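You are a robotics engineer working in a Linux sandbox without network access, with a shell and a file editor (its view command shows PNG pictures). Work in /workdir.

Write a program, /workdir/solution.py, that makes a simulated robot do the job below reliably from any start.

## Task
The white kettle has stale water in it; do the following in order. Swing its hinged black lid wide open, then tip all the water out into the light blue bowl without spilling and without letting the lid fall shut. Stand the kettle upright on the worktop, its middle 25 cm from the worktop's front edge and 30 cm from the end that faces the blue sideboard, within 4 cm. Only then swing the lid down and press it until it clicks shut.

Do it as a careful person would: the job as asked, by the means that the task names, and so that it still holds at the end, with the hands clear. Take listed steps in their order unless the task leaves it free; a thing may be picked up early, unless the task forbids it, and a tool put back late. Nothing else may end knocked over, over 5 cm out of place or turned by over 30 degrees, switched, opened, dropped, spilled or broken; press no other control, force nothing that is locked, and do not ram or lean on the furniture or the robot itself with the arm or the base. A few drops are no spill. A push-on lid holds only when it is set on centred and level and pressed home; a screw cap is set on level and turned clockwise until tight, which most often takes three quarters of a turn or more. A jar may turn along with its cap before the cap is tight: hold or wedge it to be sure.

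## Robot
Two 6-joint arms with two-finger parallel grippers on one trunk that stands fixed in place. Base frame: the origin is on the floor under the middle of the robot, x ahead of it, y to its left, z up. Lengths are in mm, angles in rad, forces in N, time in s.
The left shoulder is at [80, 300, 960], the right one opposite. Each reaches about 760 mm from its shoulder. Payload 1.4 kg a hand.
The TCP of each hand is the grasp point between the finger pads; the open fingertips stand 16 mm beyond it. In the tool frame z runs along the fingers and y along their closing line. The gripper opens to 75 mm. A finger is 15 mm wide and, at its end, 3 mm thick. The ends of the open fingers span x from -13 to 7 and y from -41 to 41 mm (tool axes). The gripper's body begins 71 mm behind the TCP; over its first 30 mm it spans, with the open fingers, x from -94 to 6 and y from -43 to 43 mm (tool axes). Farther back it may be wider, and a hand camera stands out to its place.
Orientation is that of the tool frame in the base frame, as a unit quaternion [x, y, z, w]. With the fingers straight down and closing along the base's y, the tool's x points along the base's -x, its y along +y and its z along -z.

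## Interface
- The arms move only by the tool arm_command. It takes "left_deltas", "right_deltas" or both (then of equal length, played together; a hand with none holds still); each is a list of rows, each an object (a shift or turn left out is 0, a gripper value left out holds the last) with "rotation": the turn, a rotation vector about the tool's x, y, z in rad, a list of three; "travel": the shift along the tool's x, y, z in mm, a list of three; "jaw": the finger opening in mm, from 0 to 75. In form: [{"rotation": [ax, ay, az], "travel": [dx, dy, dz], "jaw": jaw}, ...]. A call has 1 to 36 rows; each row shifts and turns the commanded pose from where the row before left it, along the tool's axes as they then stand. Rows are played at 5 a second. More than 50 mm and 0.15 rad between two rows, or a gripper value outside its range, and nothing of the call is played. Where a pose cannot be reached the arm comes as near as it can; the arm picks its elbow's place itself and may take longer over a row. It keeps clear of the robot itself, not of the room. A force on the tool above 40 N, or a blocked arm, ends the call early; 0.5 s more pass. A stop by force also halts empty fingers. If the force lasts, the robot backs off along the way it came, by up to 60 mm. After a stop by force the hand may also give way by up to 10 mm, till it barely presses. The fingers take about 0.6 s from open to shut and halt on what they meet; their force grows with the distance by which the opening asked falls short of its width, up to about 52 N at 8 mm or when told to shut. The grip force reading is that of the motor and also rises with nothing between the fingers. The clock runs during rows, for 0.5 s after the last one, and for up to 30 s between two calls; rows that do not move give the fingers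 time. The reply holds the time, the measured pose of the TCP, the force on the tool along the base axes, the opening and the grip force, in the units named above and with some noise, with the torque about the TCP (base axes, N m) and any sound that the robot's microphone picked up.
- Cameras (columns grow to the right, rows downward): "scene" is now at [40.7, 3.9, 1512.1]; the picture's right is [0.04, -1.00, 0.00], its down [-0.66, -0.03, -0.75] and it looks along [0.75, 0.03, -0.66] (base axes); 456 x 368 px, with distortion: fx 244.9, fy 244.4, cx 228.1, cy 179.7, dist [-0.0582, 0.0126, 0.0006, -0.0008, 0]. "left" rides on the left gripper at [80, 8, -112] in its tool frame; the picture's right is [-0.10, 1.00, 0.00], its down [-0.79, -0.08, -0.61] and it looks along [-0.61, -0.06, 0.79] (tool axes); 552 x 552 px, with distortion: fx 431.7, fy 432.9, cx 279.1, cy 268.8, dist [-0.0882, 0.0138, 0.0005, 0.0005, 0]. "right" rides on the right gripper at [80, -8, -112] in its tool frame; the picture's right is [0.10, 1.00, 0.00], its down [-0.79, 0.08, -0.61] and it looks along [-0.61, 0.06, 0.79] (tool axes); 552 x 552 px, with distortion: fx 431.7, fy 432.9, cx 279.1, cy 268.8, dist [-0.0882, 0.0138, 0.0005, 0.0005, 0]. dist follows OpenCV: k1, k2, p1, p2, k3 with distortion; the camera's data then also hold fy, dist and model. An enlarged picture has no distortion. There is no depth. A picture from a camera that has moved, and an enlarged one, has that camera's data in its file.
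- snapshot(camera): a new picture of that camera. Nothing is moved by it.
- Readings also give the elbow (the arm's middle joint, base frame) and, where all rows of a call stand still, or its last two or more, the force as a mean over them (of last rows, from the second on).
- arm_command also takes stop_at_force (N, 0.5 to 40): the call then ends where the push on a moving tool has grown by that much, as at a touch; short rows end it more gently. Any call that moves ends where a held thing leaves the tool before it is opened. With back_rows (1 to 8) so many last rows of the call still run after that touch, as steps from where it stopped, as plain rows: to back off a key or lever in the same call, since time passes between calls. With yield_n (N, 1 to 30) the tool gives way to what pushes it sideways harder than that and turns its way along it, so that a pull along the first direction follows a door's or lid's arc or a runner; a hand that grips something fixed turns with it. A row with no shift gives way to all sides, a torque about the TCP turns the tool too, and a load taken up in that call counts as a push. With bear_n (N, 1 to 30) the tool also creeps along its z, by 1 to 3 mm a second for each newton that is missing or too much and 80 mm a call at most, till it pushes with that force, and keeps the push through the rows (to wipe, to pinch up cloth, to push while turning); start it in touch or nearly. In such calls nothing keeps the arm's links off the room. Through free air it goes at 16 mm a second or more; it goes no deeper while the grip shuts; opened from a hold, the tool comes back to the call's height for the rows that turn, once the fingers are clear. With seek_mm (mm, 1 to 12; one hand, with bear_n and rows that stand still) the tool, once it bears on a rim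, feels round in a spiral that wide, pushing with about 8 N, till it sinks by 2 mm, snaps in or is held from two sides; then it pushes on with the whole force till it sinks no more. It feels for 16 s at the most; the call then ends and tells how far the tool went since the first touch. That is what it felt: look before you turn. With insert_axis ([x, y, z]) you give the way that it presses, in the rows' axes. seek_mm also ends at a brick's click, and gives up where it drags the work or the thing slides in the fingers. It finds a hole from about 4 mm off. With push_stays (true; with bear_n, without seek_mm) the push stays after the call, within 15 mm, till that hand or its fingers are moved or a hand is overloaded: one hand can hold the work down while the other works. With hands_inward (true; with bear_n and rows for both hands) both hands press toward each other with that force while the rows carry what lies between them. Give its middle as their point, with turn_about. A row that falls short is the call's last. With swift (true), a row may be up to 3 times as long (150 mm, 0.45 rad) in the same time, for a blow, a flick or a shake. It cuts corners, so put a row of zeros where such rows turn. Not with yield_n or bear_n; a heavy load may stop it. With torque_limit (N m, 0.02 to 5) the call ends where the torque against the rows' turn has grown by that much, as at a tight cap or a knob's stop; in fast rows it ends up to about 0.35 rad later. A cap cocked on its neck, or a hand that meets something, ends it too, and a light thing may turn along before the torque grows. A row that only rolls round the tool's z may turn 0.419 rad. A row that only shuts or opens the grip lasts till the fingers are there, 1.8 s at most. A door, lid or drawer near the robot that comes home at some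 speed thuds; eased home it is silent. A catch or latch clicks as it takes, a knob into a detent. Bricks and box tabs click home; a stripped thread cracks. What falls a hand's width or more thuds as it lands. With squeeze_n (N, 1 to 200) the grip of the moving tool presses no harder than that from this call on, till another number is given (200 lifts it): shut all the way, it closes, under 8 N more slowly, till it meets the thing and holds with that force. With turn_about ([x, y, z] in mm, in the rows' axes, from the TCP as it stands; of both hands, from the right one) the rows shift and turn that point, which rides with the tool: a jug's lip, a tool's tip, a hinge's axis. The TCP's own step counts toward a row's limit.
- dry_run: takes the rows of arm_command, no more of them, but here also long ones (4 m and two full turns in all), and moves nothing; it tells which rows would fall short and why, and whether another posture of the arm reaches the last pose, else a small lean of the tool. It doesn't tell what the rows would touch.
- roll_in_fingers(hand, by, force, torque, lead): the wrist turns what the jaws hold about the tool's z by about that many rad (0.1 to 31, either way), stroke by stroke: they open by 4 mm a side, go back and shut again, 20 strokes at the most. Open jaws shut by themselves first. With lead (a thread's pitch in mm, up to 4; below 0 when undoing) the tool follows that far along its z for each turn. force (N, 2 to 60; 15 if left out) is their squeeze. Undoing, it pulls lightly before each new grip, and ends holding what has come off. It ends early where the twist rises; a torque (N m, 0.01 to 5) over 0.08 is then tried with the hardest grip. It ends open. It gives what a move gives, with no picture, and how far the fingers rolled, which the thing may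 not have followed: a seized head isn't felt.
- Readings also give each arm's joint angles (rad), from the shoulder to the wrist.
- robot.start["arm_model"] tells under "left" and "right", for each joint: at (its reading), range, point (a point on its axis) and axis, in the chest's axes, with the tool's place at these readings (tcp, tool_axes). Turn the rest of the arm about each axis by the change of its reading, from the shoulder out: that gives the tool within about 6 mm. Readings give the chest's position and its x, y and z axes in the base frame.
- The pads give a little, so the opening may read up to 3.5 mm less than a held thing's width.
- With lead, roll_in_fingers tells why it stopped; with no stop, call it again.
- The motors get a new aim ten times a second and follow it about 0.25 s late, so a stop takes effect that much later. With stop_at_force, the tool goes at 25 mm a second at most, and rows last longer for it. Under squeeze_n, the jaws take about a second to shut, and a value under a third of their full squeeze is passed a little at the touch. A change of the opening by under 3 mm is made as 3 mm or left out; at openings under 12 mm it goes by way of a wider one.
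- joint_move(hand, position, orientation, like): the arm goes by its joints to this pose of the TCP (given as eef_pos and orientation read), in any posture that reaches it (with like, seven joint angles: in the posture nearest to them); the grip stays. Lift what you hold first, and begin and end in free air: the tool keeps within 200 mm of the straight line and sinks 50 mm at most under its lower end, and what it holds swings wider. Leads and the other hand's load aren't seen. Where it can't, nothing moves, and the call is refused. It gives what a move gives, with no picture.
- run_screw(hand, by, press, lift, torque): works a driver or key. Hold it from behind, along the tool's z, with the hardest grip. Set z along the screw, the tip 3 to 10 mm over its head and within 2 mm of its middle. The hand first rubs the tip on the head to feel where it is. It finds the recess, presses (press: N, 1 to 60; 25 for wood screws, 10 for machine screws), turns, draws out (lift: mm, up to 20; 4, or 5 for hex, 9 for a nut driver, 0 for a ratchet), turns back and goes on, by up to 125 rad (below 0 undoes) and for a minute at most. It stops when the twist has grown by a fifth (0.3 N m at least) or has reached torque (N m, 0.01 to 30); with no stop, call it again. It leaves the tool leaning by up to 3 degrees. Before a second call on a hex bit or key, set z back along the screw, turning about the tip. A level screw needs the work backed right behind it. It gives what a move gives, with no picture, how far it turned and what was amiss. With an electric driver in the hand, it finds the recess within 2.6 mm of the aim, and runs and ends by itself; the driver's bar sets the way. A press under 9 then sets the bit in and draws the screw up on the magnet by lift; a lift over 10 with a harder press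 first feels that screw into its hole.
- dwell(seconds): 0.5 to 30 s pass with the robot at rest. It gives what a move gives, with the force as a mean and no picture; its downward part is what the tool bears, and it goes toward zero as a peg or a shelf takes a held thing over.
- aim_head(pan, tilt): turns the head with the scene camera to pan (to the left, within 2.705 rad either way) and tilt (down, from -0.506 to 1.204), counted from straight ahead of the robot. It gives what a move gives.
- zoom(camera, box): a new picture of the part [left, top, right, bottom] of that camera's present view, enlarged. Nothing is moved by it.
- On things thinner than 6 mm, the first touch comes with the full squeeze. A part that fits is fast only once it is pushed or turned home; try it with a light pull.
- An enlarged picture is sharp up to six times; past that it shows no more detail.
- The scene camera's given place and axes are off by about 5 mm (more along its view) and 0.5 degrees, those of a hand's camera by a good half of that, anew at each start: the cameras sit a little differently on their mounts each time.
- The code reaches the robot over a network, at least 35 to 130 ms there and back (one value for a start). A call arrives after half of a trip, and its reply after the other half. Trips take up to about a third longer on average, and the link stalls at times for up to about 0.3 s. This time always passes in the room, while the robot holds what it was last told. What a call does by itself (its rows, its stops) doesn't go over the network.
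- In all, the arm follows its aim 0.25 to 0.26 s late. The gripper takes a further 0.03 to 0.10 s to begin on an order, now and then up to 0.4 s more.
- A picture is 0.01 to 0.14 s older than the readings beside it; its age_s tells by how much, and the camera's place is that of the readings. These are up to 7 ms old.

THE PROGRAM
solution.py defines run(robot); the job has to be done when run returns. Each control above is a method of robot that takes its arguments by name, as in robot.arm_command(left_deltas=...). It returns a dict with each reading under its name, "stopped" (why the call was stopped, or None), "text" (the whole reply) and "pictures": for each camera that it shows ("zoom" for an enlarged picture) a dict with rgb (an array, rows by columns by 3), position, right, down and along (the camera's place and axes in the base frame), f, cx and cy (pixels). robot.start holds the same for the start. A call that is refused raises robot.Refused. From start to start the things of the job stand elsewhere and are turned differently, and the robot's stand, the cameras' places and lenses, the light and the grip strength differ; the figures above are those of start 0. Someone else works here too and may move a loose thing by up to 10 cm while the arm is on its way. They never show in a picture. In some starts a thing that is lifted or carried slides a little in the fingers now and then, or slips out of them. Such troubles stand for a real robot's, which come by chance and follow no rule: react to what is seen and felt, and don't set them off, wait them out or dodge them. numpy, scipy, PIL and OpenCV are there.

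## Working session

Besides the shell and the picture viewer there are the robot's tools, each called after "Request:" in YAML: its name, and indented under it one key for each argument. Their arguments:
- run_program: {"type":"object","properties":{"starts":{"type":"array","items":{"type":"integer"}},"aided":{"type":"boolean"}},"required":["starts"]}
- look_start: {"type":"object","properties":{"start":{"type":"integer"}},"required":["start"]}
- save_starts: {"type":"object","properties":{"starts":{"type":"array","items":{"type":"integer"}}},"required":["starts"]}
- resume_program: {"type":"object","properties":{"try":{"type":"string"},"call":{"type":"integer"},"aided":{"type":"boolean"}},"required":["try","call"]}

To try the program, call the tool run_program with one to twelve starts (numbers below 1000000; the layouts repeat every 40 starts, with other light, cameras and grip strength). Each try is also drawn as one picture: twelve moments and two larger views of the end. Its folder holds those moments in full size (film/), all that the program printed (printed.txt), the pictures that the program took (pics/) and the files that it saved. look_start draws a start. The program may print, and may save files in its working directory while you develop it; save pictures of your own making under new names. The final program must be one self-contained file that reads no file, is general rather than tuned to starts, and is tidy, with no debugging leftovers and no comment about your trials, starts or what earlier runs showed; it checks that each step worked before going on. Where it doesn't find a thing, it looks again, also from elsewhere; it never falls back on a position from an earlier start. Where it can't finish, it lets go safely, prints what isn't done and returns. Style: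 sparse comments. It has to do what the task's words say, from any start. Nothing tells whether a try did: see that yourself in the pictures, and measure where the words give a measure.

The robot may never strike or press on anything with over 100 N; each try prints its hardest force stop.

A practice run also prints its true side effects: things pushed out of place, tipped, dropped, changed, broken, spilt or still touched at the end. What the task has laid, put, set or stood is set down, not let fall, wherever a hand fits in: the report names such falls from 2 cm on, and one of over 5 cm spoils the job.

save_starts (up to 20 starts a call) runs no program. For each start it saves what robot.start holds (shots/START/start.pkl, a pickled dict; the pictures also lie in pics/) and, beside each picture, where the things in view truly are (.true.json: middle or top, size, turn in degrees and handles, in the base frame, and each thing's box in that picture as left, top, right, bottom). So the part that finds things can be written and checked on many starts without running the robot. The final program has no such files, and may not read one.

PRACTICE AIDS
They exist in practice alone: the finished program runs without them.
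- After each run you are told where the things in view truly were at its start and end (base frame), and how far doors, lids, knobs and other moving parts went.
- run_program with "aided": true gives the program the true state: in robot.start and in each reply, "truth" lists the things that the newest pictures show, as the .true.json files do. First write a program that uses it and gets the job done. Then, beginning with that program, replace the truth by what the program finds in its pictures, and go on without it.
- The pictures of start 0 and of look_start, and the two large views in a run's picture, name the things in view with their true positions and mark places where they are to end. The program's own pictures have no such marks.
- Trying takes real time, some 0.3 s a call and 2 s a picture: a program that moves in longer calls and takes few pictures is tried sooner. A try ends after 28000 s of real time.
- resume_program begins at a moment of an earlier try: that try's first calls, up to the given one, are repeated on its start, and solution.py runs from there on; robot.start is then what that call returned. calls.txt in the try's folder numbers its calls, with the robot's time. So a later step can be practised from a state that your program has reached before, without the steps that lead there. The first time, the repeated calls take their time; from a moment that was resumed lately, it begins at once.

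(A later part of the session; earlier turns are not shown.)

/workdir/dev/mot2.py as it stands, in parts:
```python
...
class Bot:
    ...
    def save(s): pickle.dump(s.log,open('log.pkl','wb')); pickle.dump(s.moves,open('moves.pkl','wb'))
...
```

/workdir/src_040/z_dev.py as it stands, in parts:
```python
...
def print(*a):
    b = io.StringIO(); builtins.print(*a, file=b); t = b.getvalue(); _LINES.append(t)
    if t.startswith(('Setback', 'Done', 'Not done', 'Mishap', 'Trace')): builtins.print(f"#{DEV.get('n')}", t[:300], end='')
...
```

Request:
run_program:
  starts: [7030,7007,7038,7003,7018,7021,7010,7025,7001,7013,7034,7020]

```text
start 7030: the program ran to its end; ended at 351 s after 323 calls; force stops 0; side effects: none; picture: runs/052_start7030/film.png
truly, at the start (base frame, mm): kettle lid middle [608.0, 152.0, 1109.0], turned to -0.0 degrees (shut 0.0, open 82.0); kettle middle [588.0, 132.0, 1008.0], turned -134.0 degrees; bowl middle [566.0, -222.0, 951.0], turned -59.0 degrees; left sink counter worktop top [738.0, 73.0, 910.0], turned -90.0 degrees; kettle switch middle [502.0, 181.0, 932.0], turned to -0.0 degrees (shut 0.0, open 14.0); sink counter cupboard door middle [477.0, 128.0, 515.0], turned to 0.0 degrees (shut 0.0, open 94.0)
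truly, at the end (base frame, mm): kettle lid middle [684.0, 162.0, 1109.0], turned to -0.0 degrees (shut 0.0, open 82.0); kettle middle [680.0, 134.0, 1008.0], turned -98.0 degrees; bowl middle [566.0, -222.0, 951.0], turned -59.0 degrees
truly, parts that move: kettle lid turns from 0 (shut) to 82 (open) degrees: -0 at the start, -0 to 82 on the way, -0 at the end; kettle switch turns from 0 (shut) to 14 (open) degrees: -0 at the start, -0 to -0 on the way, 0 at the end; sink counter cupboard door turns from 0 (shut) to 94 (open) degrees: 0 at the start, 0 to 0 on the way, 0 at the end; spray bottle trigger turns from 0 (shut) to 20 (open) degrees: -0 at the start, -0 to -0 on the way, -0 at the end; tap spout turns from 0 (shut) to 60 (open) degrees: 0 at the start, 0 to 0 on the way, 0 at the end
Done: the kettle is empty, stands on its place, and its lid has clicked shut.

start 7007: the program ran to its end; ended at 324 s after 284 calls; force stops 0; side effects: none; picture: runs/052_start7007/film.png
truly, at the start (base frame, mm): kettle lid middle [585.0, 231.0, 1109.0], turned to -0.0 degrees (shut 0.0, open 82.0); kettle middle [592.0, 204.0, 1008.0], turned -73.0 degrees; bowl middle [639.0, -210.0, 951.0], turned 87.0 degrees; left sink counter worktop top [738.0, 73.0, 910.0], turned -90.0 degrees; kettle switch middle [507.0, 153.0, 932.0], turned to -0.0 degrees (shut 0.0, open 14.0); sink counter cupboard door middle [477.0, 128.0, 515.0], turned to 0.0 degrees (shut 0.0, open 94.0)
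truly, at the end (base frame, mm): kettle lid middle [681.0, 167.0, 1109.0], turned to -0.0 degrees (shut 0.0, open 82.0); kettle middle [675.0, 139.0, 1008.0], turned -100.0 degrees; bowl middle [639.0, -210.0, 951.0], turned 87.0 degrees; left sink counter worktop top [738.0, 73.0, 910.0], turned -90.0 degrees
truly, parts that move: kettle lid turns from 0 (shut) to 82 (open) degrees: -0 at the start, -0 to 82 on the way, -0 at the end; kettle switch turns from 0 (shut) to 14 (open) degrees: -0 at the start, -0 to -0 on the way, 0 at the end; sink counter cupboard door turns from 0 (shut) to 94 (open) degrees: 0 at the start, 0 to 0 on the way, 0 at the end; spray bottle trigger turns from 0 (shut) to 20 (open) degrees: -0 at the start, -0 to -0 on the way, -0 at the end; tap spout turns from 0 (shut) to 60 (open) degrees: 0 at the start, 0 to 0 on the way, 0 at the end
Done: the kettle is empty, stands on its place, and its lid has clicked shut.

start 7038: the program ran to its end; ended at 423 s after 350 calls; force stops 0; side effects: none; picture: runs/052_start7038/film.png
truly, at the start (base frame, mm): kettle lid middle [638.0, 109.0, 1109.0], turned to -0.0 degrees (shut 0.0, open 82.0); kettle middle [629.0, 135.0, 1008.0], turned 111.0 degrees; bowl middle [749.0, -238.0, 951.0], turned -8.0 degrees; left sink counter worktop top [788.0, 23.0, 910.0], turned -90.0 degrees
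truly, at the end (base frame, mm): kettle lid middle [720.0, 119.0, 1109.0], turned to -0.0 degrees (shut 0.0, open 82.0); kettle middle [705.0, 95.0, 1008.0], turned -121.0 degrees; bowl middle [749.0, -238.0, 951.0], turned -8.0 degrees
truly, parts that move: kettle lid turns from 0 (shut) to 82 (open) degrees: -0 at the start, -0 to 82 on the way, -0 at the end; kettle switch turns from 0 (shut) to 14 (open) degrees: -0 at the start, -0 to -0 on the way, 0 at the end; spray bottle trigger turns from 0 (shut) to 20 (open) degrees: -0 at the start, -0 to -0 on the way, -0 at the end; tap spout turns from 0 (shut) to 60 (open) degrees: 0 at the start, 0 to 0 on the way, 0 at the end
Done: the kettle is empty, stands on its place, and its lid has clicked shut.

start 7003: the program ran to its end; ended at 432 s after 346 calls; force stops 0; side effects: none; picture: runs/052_start7003/film.png
truly, at the start (base frame, mm): kettle lid middle [642.0, 130.0, 1109.0], turned to -0.0 degrees (shut 0.0, open 82.0); kettle middle [661.0, 150.0, 1008.0], turned 47.0 degrees; bowl middle [781.0, -139.0, 951.0], turned -12.0 degrees; sink counter cupboard door middle [527.0, 178.0, 515.0], turned to 0.0 degrees (shut 0.0, open 94.0)
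truly, at the end (base frame, mm): kettle lid middle [728.0, 214.0, 1109.0], turned to -0.0 degrees (shut 0.0, open 82.0); kettle middle [717.0, 188.0, 1008.0], turned -111.0 degrees; bowl middle [781.0, -139.0, 951.0], turned -12.0 degrees
truly, parts that move: kettle lid turns from 0 (shut) to 82 (open) degrees: -0 at the start, -0 to 82 on the way, -0 at the end; sink counter cupboard door turns from 0 (shut) to 94 (open) degrees: 0 at the start, 0 to 0 on the way, 0 at the end; spray bottle trigger turns from 0 (shut) to 20 (open) degrees: -0 at the start, -0 to -0 on the way, -0 at the end; kettle switch turns from 0 (shut) to 14 (open) degrees: 0 at the start, 0 to 0 on the way, 0 at the end; tap spout turns from 0 (shut) to 60 (open) degrees: 0 at the start, 0 to 0 on the way, 0 at the end
Done: the kettle is empty, stands on its place, and its lid has clicked shut.

start 7018: the program ran to its end; ended at 385 s after 296 calls; force stops 0; side effects: none; picture: runs/052_start7018/film.png
truly, at the start (base frame, mm): kettle lid middle [585.0, 62.0, 1109.0], turned to -0.0 degrees (shut 0.0, open 82.0); kettle middle [587.0, 90.0, 1008.0], turned 86.0 degrees; bowl middle [731.0, -218.0, 951.0], turned -89.0 degrees; left sink counter worktop top [738.0, -27.0, 910.0], turned -90.0 degrees
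truly, at the end (base frame, mm): kettle lid middle [687.0, 64.0, 1109.0], turned to -0.0 degrees (shut 0.0, open 82.0); kettle middle [675.0, 39.0, 1008.0], turned -114.0 degrees; bowl middle [731.0, -218.0, 951.0], turned -89.0 degrees; left sink counter worktop top [738.0, -27.0, 910.0], turned -90.0 degrees
truly, parts that move: kettle lid turns from 0 (shut) to 82 (open) degrees: -0 at the start, -0 to 82 on the way, -0 at the end; kettle switch turns from 0 (shut) to 14 (open) degrees: 0 at the start, 0 to 0 on the way, 0 at the end; spray bottle trigger turns from 0 (shut) to 20 (open) degrees: -0 at the start, -0 to -0 on the way, -0 at the end; tap spout turns from 0 (shut) to 60 (open) degrees: 0 at the start, 0 to 0 on the way, 0 at the end
Done: the kettle is empty, stands on its place, and its lid has clicked shut.

start 7021: the program ran to its end; ended at 270 s after 255 calls; force stops 0; side effects: none; picture: runs/052_start7021/film.png
truly, at the start (base frame, mm): kettle lid middle [564.0, 103.0, 1109.0], turned to -0.0 degrees (shut 0.0, open 82.0); kettle middle [554.0, 76.0, 1008.0], turned -110.0 degrees; bowl middle [534.0, -206.0, 951.0], turned 83.0 degrees; kettle switch middle [455.0, 87.0, 932.0], turned to -0.0 degrees (shut 0.0, open 14.0)
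truly, at the end (base frame, mm): kettle lid middle [687.0, 110.0, 1109.0], turned to -0.0 degrees (shut 0.0, open 82.0); kettle middle [674.0, 85.0, 1008.0], turned -115.0 degrees; bowl middle [534.0, -206.0, 951.0], turned 83.0 degrees; left sink counter worktop top [738.0, 23.0, 910.0], turned -90.0 degrees
truly, parts that move: kettle lid turns from 0 (shut) to 82 (open) degrees: -0 at the start, -0 to 82 on the way, -0 at the end; kettle switch turns from 0 (shut) to 14 (open) degrees: -0 at the start, -0 to -0 on the way, 0 at the end; spray bottle trigger turns from 0 (shut) to 20 (open) degrees: -0 at the start, -0 to -0 on the way, -0 at the end; tap spout turns from 0 (shut) to 60 (open) degrees: 0 at the start, 0 to 0 on the way, 0 at the end
Done: the kettle is empty, stands on its place, and its lid has clicked shut.

start 7010: the program ran to its end; ended at 459 s after 406 calls; force stops 0; side effects: none; picture: runs/052_start7010/film.png
truly, at the start (base frame, mm): kettle lid middle [716.0, 110.0, 1109.0], turned to -0.0 degrees (shut 0.0, open 82.0); kettle middle [688.0, 107.0, 1008.0], turned -174.0 degrees; bowl middle [585.0, -252.0, 951.0], turned 106.0 degrees; kettle switch middle [653.0, 201.0, 932.0], turned to -0.0 degrees (shut 0.0, open 14.0); sink counter cupboard door middle [527.0, 128.0, 515.0], turned to 0.0 degrees (shut 0.0, open 94.0)
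truly, at the end (base frame, mm): kettle lid middle [734.0, 162.0, 1109.0], turned to -0.0 degrees (shut 0.0, open 82.0); kettle middle [719.0, 138.0, 1008.0], turned -122.0 degrees; bowl middle [585.0, -252.0, 951.0], turned 106.0 degrees
truly, parts that move: kettle lid turns from 0 (shut) to 82 (open) degrees: -0 at the start, -0 to 82 on the way, -0 at the end; kettle switch turns from 0 (shut) to 14 (open) degrees: -0 at the start, -0 to -0 on the way, 0 at the end; sink counter cupboard door turns from 0 (shut) to 94 (open) degrees: 0 at the start, 0 to 0 on the way, 0 at the end; spray bottle trigger turns from 0 (shut) to 20 (open) degrees: -0 at the start, -0 to -0 on the way, -0 at the end; tap spout turns from 0 (shut) to 60 (open) degrees: 0 at the start, 0 to 0 on the way, 0 at the end
Done: the kettle is empty, stands on its place, and its lid has clicked shut.

start 7025: the program ran to its end; ended at 381 s after 339 calls; force stops 0; side effects: none; picture: runs/052_start7025/film.png
truly, at the start (base frame, mm): kettle lid middle [700.0, 165.0, 1109.0], turned to -0.0 degrees (shut 0.0, open 82.0); kettle middle [672.0, 165.0, 1008.0], turned -178.0 degrees; bowl middle [722.0, -153.0, 951.0], turned -134.0 degrees; kettle switch middle [645.0, 261.0, 932.0], turned to -0.0 degrees (shut 0.0, open 14.0); sink counter cupboard door middle [527.0, 178.0, 515.0], turned to 0.0 degrees (shut 0.0, open 94.0)
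truly, at the end (base frame, mm): kettle lid middle [732.0, 210.0, 1109.0], turned to -0.0 degrees (shut 0.0, open 82.0); kettle middle [718.0, 185.0, 1008.0], turned -119.0 degrees; bowl middle [722.0, -153.0, 951.0], turned -134.0 degrees
truly, parts that move: kettle lid turns from 0 (shut) to 82 (open) degrees: -0 at the start, -0 to 82 on the way, -0 at the end; kettle switch turns from 0 (shut) to 14 (open) degrees: -0 at the start, -0 to -0 on the way, 0 at the end; sink counter cupboard door turns from 0 (shut) to 94 (open) degrees: 0 at the start, 0 to 0 on the way, 0 at the end; spray bottle trigger turns from 0 (shut) to 20 (open) degrees: -0 at the start, -0 to -0 on the way, -0 at the end; tap spout turns from 0 (shut) to 60 (open) degrees: 0 at the start, 0 to 0 on the way, 0 at the end
Done: the kettle is empty, stands on its place, and its lid has clicked shut.

start 7001: the program ran to its end; ended at 370 s after 318 calls; force stops 0; side effects: none; picture: runs/052_start7001/film.png
truly, at the start (base frame, mm): kettle lid middle [590.0, 268.0, 1109.0], turned to -0.0 degrees (shut 0.0, open 82.0); kettle middle [590.0, 240.0, 1008.0], turned -88.0 degrees; bowl middle [545.0, -112.0, 951.0], turned 147.0 degrees; left sink counter worktop top [738.0, 73.0, 910.0], turned -90.0 degrees; kettle switch middle [494.0, 212.0, 932.0], turned to -0.0 degrees (shut 0.0, open 14.0); sink counter cupboard door middle [477.0, 128.0, 515.0], turned to 0.0 degrees (shut 0.0, open 94.0)
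truly, at the end (base frame, mm): kettle lid middle [684.0, 161.0, 1109.0], turned to -0.0 degrees (shut 0.0, open 82.0); kettle middle [670.0, 137.0, 1008.0], turned -119.0 degrees; bowl middle [545.0, -112.0, 951.0], turned 147.0 degrees
truly, parts that move: kettle lid turns from 0 (shut) to 82 (open) degrees: -0 at the start, -0 to 82 on the way, -0 at the end; kettle switch turns from 0 (shut) to 14 (open) degrees: -0 at the start, -0 to -0 on the way, 0 at the end; sink counter cupboard door turns from 0 (shut) to 94 (open) degrees: 0 at the start, 0 to 0 on the way, 0 at the end; spray bottle trigger turns from 0 (shut) to 20 (open) degrees: -0 at the start, -0 to -0 on the way, -0 at the end; tap spout turns from 0 (shut) to 60 (open) degrees: 0 at the start, 0 to 0 on the way, 0 at the end
Done: the kettle is empty, stands on its place, and its lid has clicked shut.

start 7013: the program ran to its end; ended at 325 s after 279 calls; force stops 0; side effects: none; picture: runs/052_start7013/film.png
truly, at the start (base frame, mm): kettle lid middle [632.0, 70.0, 1109.0], turned to -0.0 degrees (shut 0.0, open 82.0); kettle middle [605.0, 79.0, 1008.0], turned 162.0 degrees; bowl middle [721.0, -295.0, 951.0], turned 62.0 degrees; left sink counter worktop top [738.0, -27.0, 910.0], turned -90.0 degrees; kettle switch middle [612.0, 178.0, 932.0], turned to -0.0 degrees (shut 0.0, open 14.0)
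truly, at the end (base frame, mm): kettle lid middle [680.0, 65.0, 1109.0], turned to -0.0 degrees (shut 0.0, open 82.0); kettle middle [670.0, 39.0, 1008.0], turned -111.0 degrees; bowl middle [721.0, -295.0, 951.0], turned 62.0 degrees; left sink counter worktop top [738.0, -27.0, 910.0], turned -90.0 degrees
truly, parts that move: kettle lid turns from 0 (shut) to 82 (open) degrees: -0 at the start, -0 to 82 on the way, -0 at the end; kettle switch turns from 0 (shut) to 14 (open) degrees: -0 at the start, -0 to -0 on the way, 0 at the end; spray bottle trigger turns from 0 (shut) to 20 (open) degrees: -0 at the start, -0 to -0 on the way, -0 at the end; tap spout turns from 0 (shut) to 60 (open) degrees: 0 at the start, 0 to 0 on the way, 0 at the end
Done: the kettle is empty, stands on its place, and its lid has clicked shut.

start 7034: the program ran to its end; ended at 324 s after 270 calls; force stops 0; side effects: none; picture: runs/052_start7034/film.png
truly, at the start (base frame, mm): kettle lid middle [637.0, 181.0, 1109.0], turned to -0.0 degrees (shut 0.0, open 82.0); kettle middle [609.0, 184.0, 1008.0], turned 174.0 degrees; bowl middle [589.0, -136.0, 951.0], turned -46.0 degrees; left sink counter worktop top [738.0, 73.0, 910.0], turned -90.0 degrees; kettle switch middle [594.0, 283.0, 932.0], turned to -0.0 degrees (shut 0.0, open 14.0); sink counter cupboard door middle [477.0, 128.0, 515.0], turned to 0.0 degrees (shut 0.0, open 94.0)
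truly, at the end (base frame, mm): kettle lid middle [684.0, 168.0, 1109.0], turned to -0.0 degrees (shut 0.0, open 82.0); kettle middle [678.0, 141.0, 1008.0], turned -100.0 degrees; bowl middle [589.0, -136.0, 951.0], turned -46.0 degrees; left sink counter worktop top [738.0, 73.0, 910.0], turned -90.0 degrees
truly, parts that move: kettle lid turns from 0 (shut) to 82 (open) degrees: -0 at the start, -0 to 82 on the way, -0 at the end; kettle switch turns from 0 (shut) to 14 (open) degrees: -0 at the start, -0 to -0 on the way, 0 at the end; sink counter cupboard door turns from 0 (shut) to 94 (open) degrees: 0 at the start, 0 to 0 on the way, 0 at the end; spray bottle trigger turns from 0 (shut) to 20 (open) degrees: -0 at the start, -0 to -0 on the way, -0 at the end; tap spout turns from 0 (shut) to 60 (open) degrees: 0 at the start, 0 to 0 on the way, 0 at the end
Done: the kettle is empty, stands on its place, and its lid has clicked shut.

start 7020: the program ran to its end; ended at 442 s after 366 calls; force stops 0; side effects: none; picture: runs/052_start7020/film.png
truly, at the start (base frame, mm): kettle lid middle [661.0, 121.0, 1109.0], turned to -0.0 degrees (shut 0.0, open 82.0); kettle middle [675.0, 146.0, 1008.0], turned 62.0 degrees; bowl middle [740.0, -222.0, 951.0], turned 49.0 degrees; sink counter cupboard door middle [527.0, 128.0, 515.0], turned to 0.0 degrees (shut 0.0, open 94.0)
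truly, at the end (base frame, mm): kettle lid middle [724.0, 167.0, 1109.0], turned to -0.0 degrees (shut 0.0, open 82.0); kettle middle [712.0, 142.0, 1008.0], turned -113.0 degrees; bowl middle [740.0, -222.0, 951.0], turned 49.0 degrees
truly, parts that move: kettle lid turns from 0 (shut) to 82 (open) degrees: -0 at the start, -0 to 82 on the way, -0 at the end; sink counter cupboard door turns from 0 (shut) to 94 (open) degrees: 0 at the start, 0 to 0 on the way, 0 at the end; spray bottle trigger turns from 0 (shut) to 20 (open) degrees: -0 at the start, -0 to -0 on the way, -0 at the end; kettle switch turns from 0 (shut) to 14 (open) degrees: 0 at the start, 0 to 0 on the way, 0 at the end; tap spout turns from 0 (shut) to 60 (open) degrees: 0 at the start, 0 to 0 on the way, 0 at the end
Done: the kettle is empty, stands on its place, and its lid has clicked shut.
```

```bash
cd /workdir; cat dev/off.py dev/zooms.py; python3 dev/off.py 7030:680,150:684,162:680,134 7007:680,150:681,167:675,139 7038:730,100:720,119:705,95 7003:730,200:728,214:717,188 7018:680,50:687,64:675,39 7021:680,100:687,110:674,85 7010:730,150:734,162:719,138 7025:730,200:732,210:718,185 7001:680,150:684,161:670,137 7013:680,50:680,65:670,39 7034:680,150:684,168:678,141 7020:730,150:724,167:712,142; ls runs/052_start7030/pics | head -70 | tr '\n' ' '
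```

```text
import sys,numpy as np
# off.py goalx,goaly:lidx,lidy:midx,midy ...
for a in sys.argv[1:]:
    s,g,l,m=a.split(':'); g,l,m=(np.array(x.split(','),float) for x in (g,l,m))
    print(s,'lid middle off %.0f, kettle middle off %.0f'%(np.linalg.norm(l-g),np.linalg.norm(m-g)))
import glob,sys,numpy as np
from PIL import Image,ImageDraw
fs=sorted(glob.glob(f'/workdir/runs/{sys.argv[1]}/pics/*_zoom.png'))
fs=[f for f in fs if int(sys.argv[2])<=int(f[-12:-9])<=int(sys.argv[3])]
c=int(sys.argv[4]); w=1600//c; h=w*186//230
W=Image.new('RGB',(c*w,-(-len(fs)//c)*h))
for i,f in enumerate(fs):
    im=Image.open(f).convert('RGB').resize((w,h),Image.LANCZOS); ImageDraw.Draw(im).text((3,3),f[-12:-9],fill='red'); W.paste(im,((i%c)*w,(i//c)*h))
W.save('/workdir/view/zooms.png')
7030 lid middle off 13, kettle middle off 16
7007 lid middle off 17, kettle middle off 12
7038 lid middle off 21, kettle middle off 25
7003 lid middle off 14, kettle middle off 18
7018 lid middle off 16, kettle middle off 12
7021 lid middle off 12, kettle middle off 16
7010 lid middle off 13, kettle middle off 16
7025 lid middle off 10, kettle middle off 19
7001 lid middle off 12, kettle middle off 16
7013 lid middle off 15, kettle middle off 15
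7034 lid middle off 18, kettle middle off 9
7020 lid middle off 18, kettle middle off 20
000_left.json 000_left.png 000_right.json 000_right.png 000_scene.json 000_scene.png 010_scene.json 010_scene.png 011_zoom.json 011_zoom.png 014_left.json 014_left.png 016_left.json 016_left.png 029_scene.json 029_scene.png 030_zoom.json 030_zoom.png 033_left.json 033_left.png 035_left.json 035_left.png 050_scene.json 050_scene.png 051_zoom.json 051_zoom.png 054_right.json 054_right.png 057_right.json 057_right.png 062_zoom.json 062_zoom.png 077_zoom.json 077_zoom.png 087_zoom.json 087_zoom.png 100_zoom.json 100_zoom.png 112_zoom.json 112_zoom.png 124_zoom.json 124_zoom.png 125_zoom.json 125_zoom.png 131_zoom.json 131_zoom.png 132_zoom.json 132_zoom.png 139_zoom.json 139_zoom.png 140_zoom.json 140_zoom.png 146_zoom.json 146_zoom.png 147_zoom.json 147_zoom.png 153_zoom.json 153_zoom.png 154_zoom.json 154_zoom.png 160_zoom.json 160_zoom.png 167_zoom.json 167_zoom.png 173_zoom.json 173_zoom.png 179_zoom.json 179_zoom.png 187_zoom.json 187_zoom.png 
```

View /workdir/runs/052_start7038/film.png

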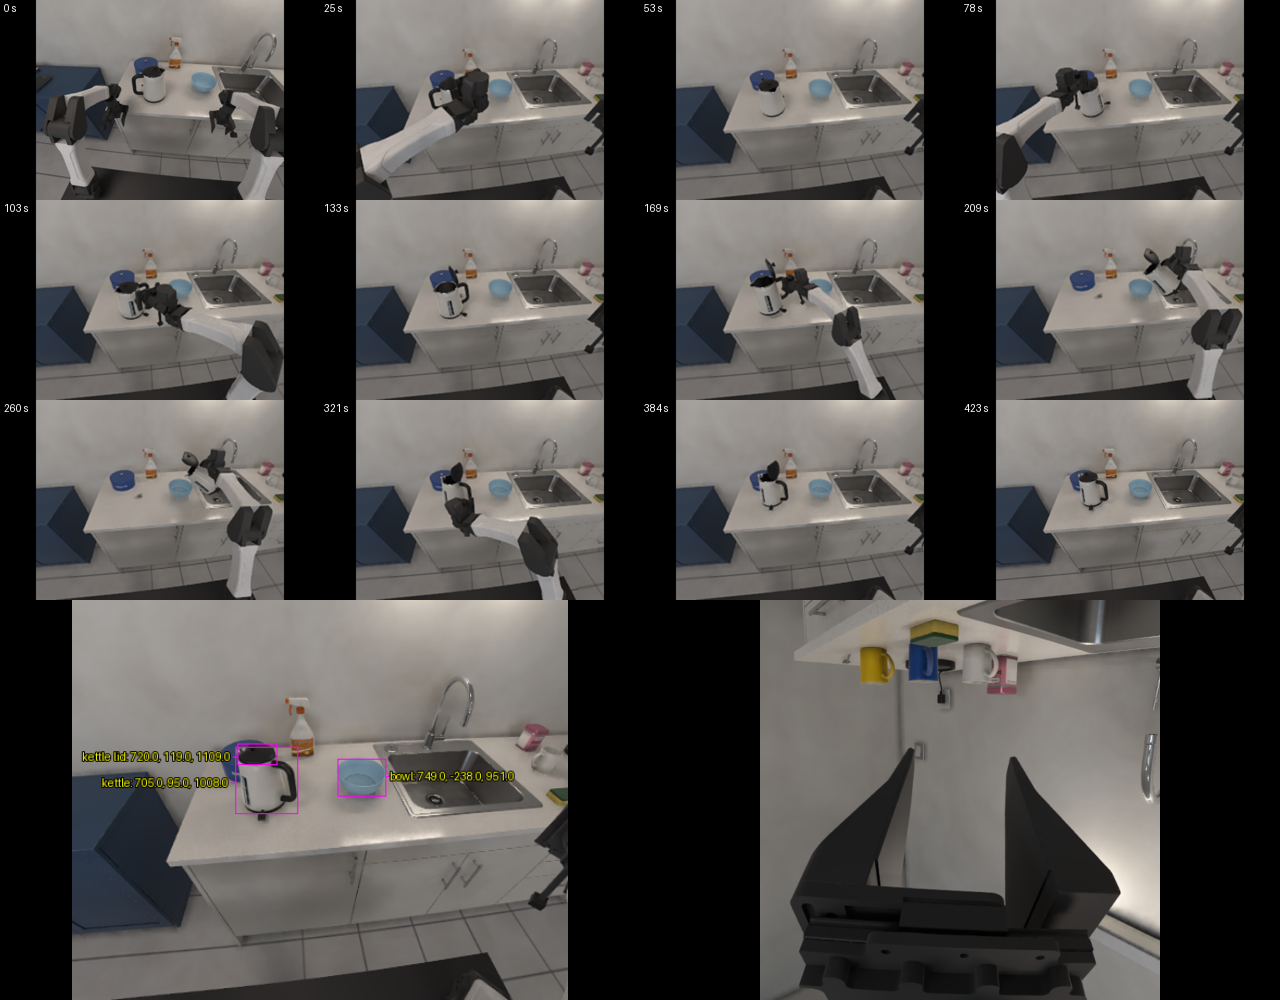

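```bash
cd /workdir && ls runs/052_start7038/film && python3 - <<'EOF'
from PIL import Image
import glob
fs=sorted(glob.glob('runs/052_start7038/film/*'))
print([ (f.split('/')[-1], Image.open(f).size) for f in fs])
ims=[Image.open(f).convert('RGB') for f in fs]
sel=[0,2,5,7,8,10]
W=Image.new('RGB',(1500,800))
for k,i in enumerate(sel):
    im=ims[i]; w,h=im.size
    W.paste(im.crop((int(w*.2),int(h*.25),int(w*.65),int(h*.7))).resize((500,400),Image.LANCZOS),((k%3)*500,(k//3)*400))
W.save('view/a.png')
EOF
```

```text
00_0s.png
01_25s.png
02_53s.png
03_78s.png
04_103s.png
05_133s.png
06_169s.png
07_209s.png
08_260s.png
09_321s.png
10_384s.png
11_423s.png
[('00_0s.png', (640, 400)), ('01_25s.png', (640, 400)), ('02_53s.png', (640, 400)), ('03_78s.png', (640, 400)), ('04_103s.png', (640, 400)), ('05_133s.png', (640, 400)), ('06_169s.png', (640, 400)), ('07_209s.png', (640, 400)), ('08_260s.png', (640, 400)), ('09_321s.png', (640, 400)), ('10_384s.png', (640, 400)), ('11_423s.png', (640, 400))]
```

View /workdir/view/a.png

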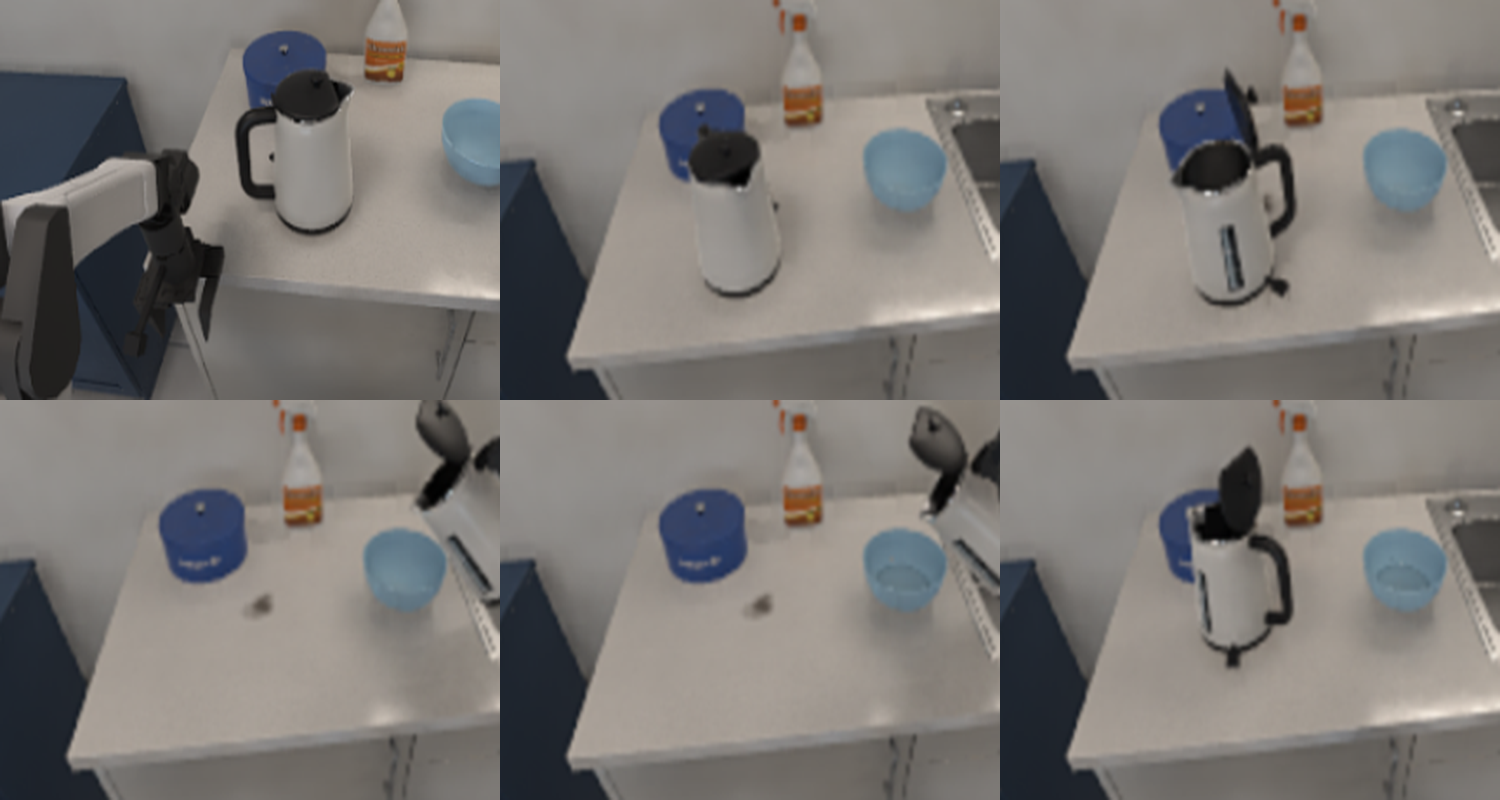

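```bash
cd /workdir && cat > dev/holdsheet.py <<'EOF'
import glob,sys,re,numpy as np
from PIL import Image,ImageDraw
ds=sorted(glob.glob(f'/workdir/runs/{sys.argv[1]}_start*'))
w,h=266,215; W=Image.new('RGB',(6*w,-(-len(ds)//3)*h))
for k,d in enumerate(ds):
    C=[l.split() for l in open(d+'/calls.txt') if l[0].isdigit()]
    zs=[i for i,c in enumerate(C) if c[3]=='zoom']
    hold=[n for n,i in enumerate(zs) if C[i-1][3]=='joint_move' and float(C[i][1])-float(C[i-1][1])>4.9]
    fs=sorted(glob.glob(d+'/pics/*_zoom.png')); print(d[-4:],len(hold),len(fs),len(zs))
    for j,n in enumerate((hold[-1],hold[-1]+4)):
        im=Image.open(fs[n]).convert('RGB').resize((w,h),Image.LANCZOS); ImageDraw.Draw(im).text((3,3),d[-4:],fill='red'); W.paste(im,(((k%3)*2+j)*w,(k//3)*h))
W.save('/workdir/view/zooms.png')
EOF
python3 dev/holdsheet.py 052 | tr '\n' ';'
```

```text
7001 1 39 39;7003 1 40 40;7007 1 33 33;7010 1 46 46;7013 1 33 33;7018 1 33 33;7020 1 41 41;7021 1 32 32;7025 1 39 39;7030 1 40 40;7034 1 33 33;7038 1 41 41;
```

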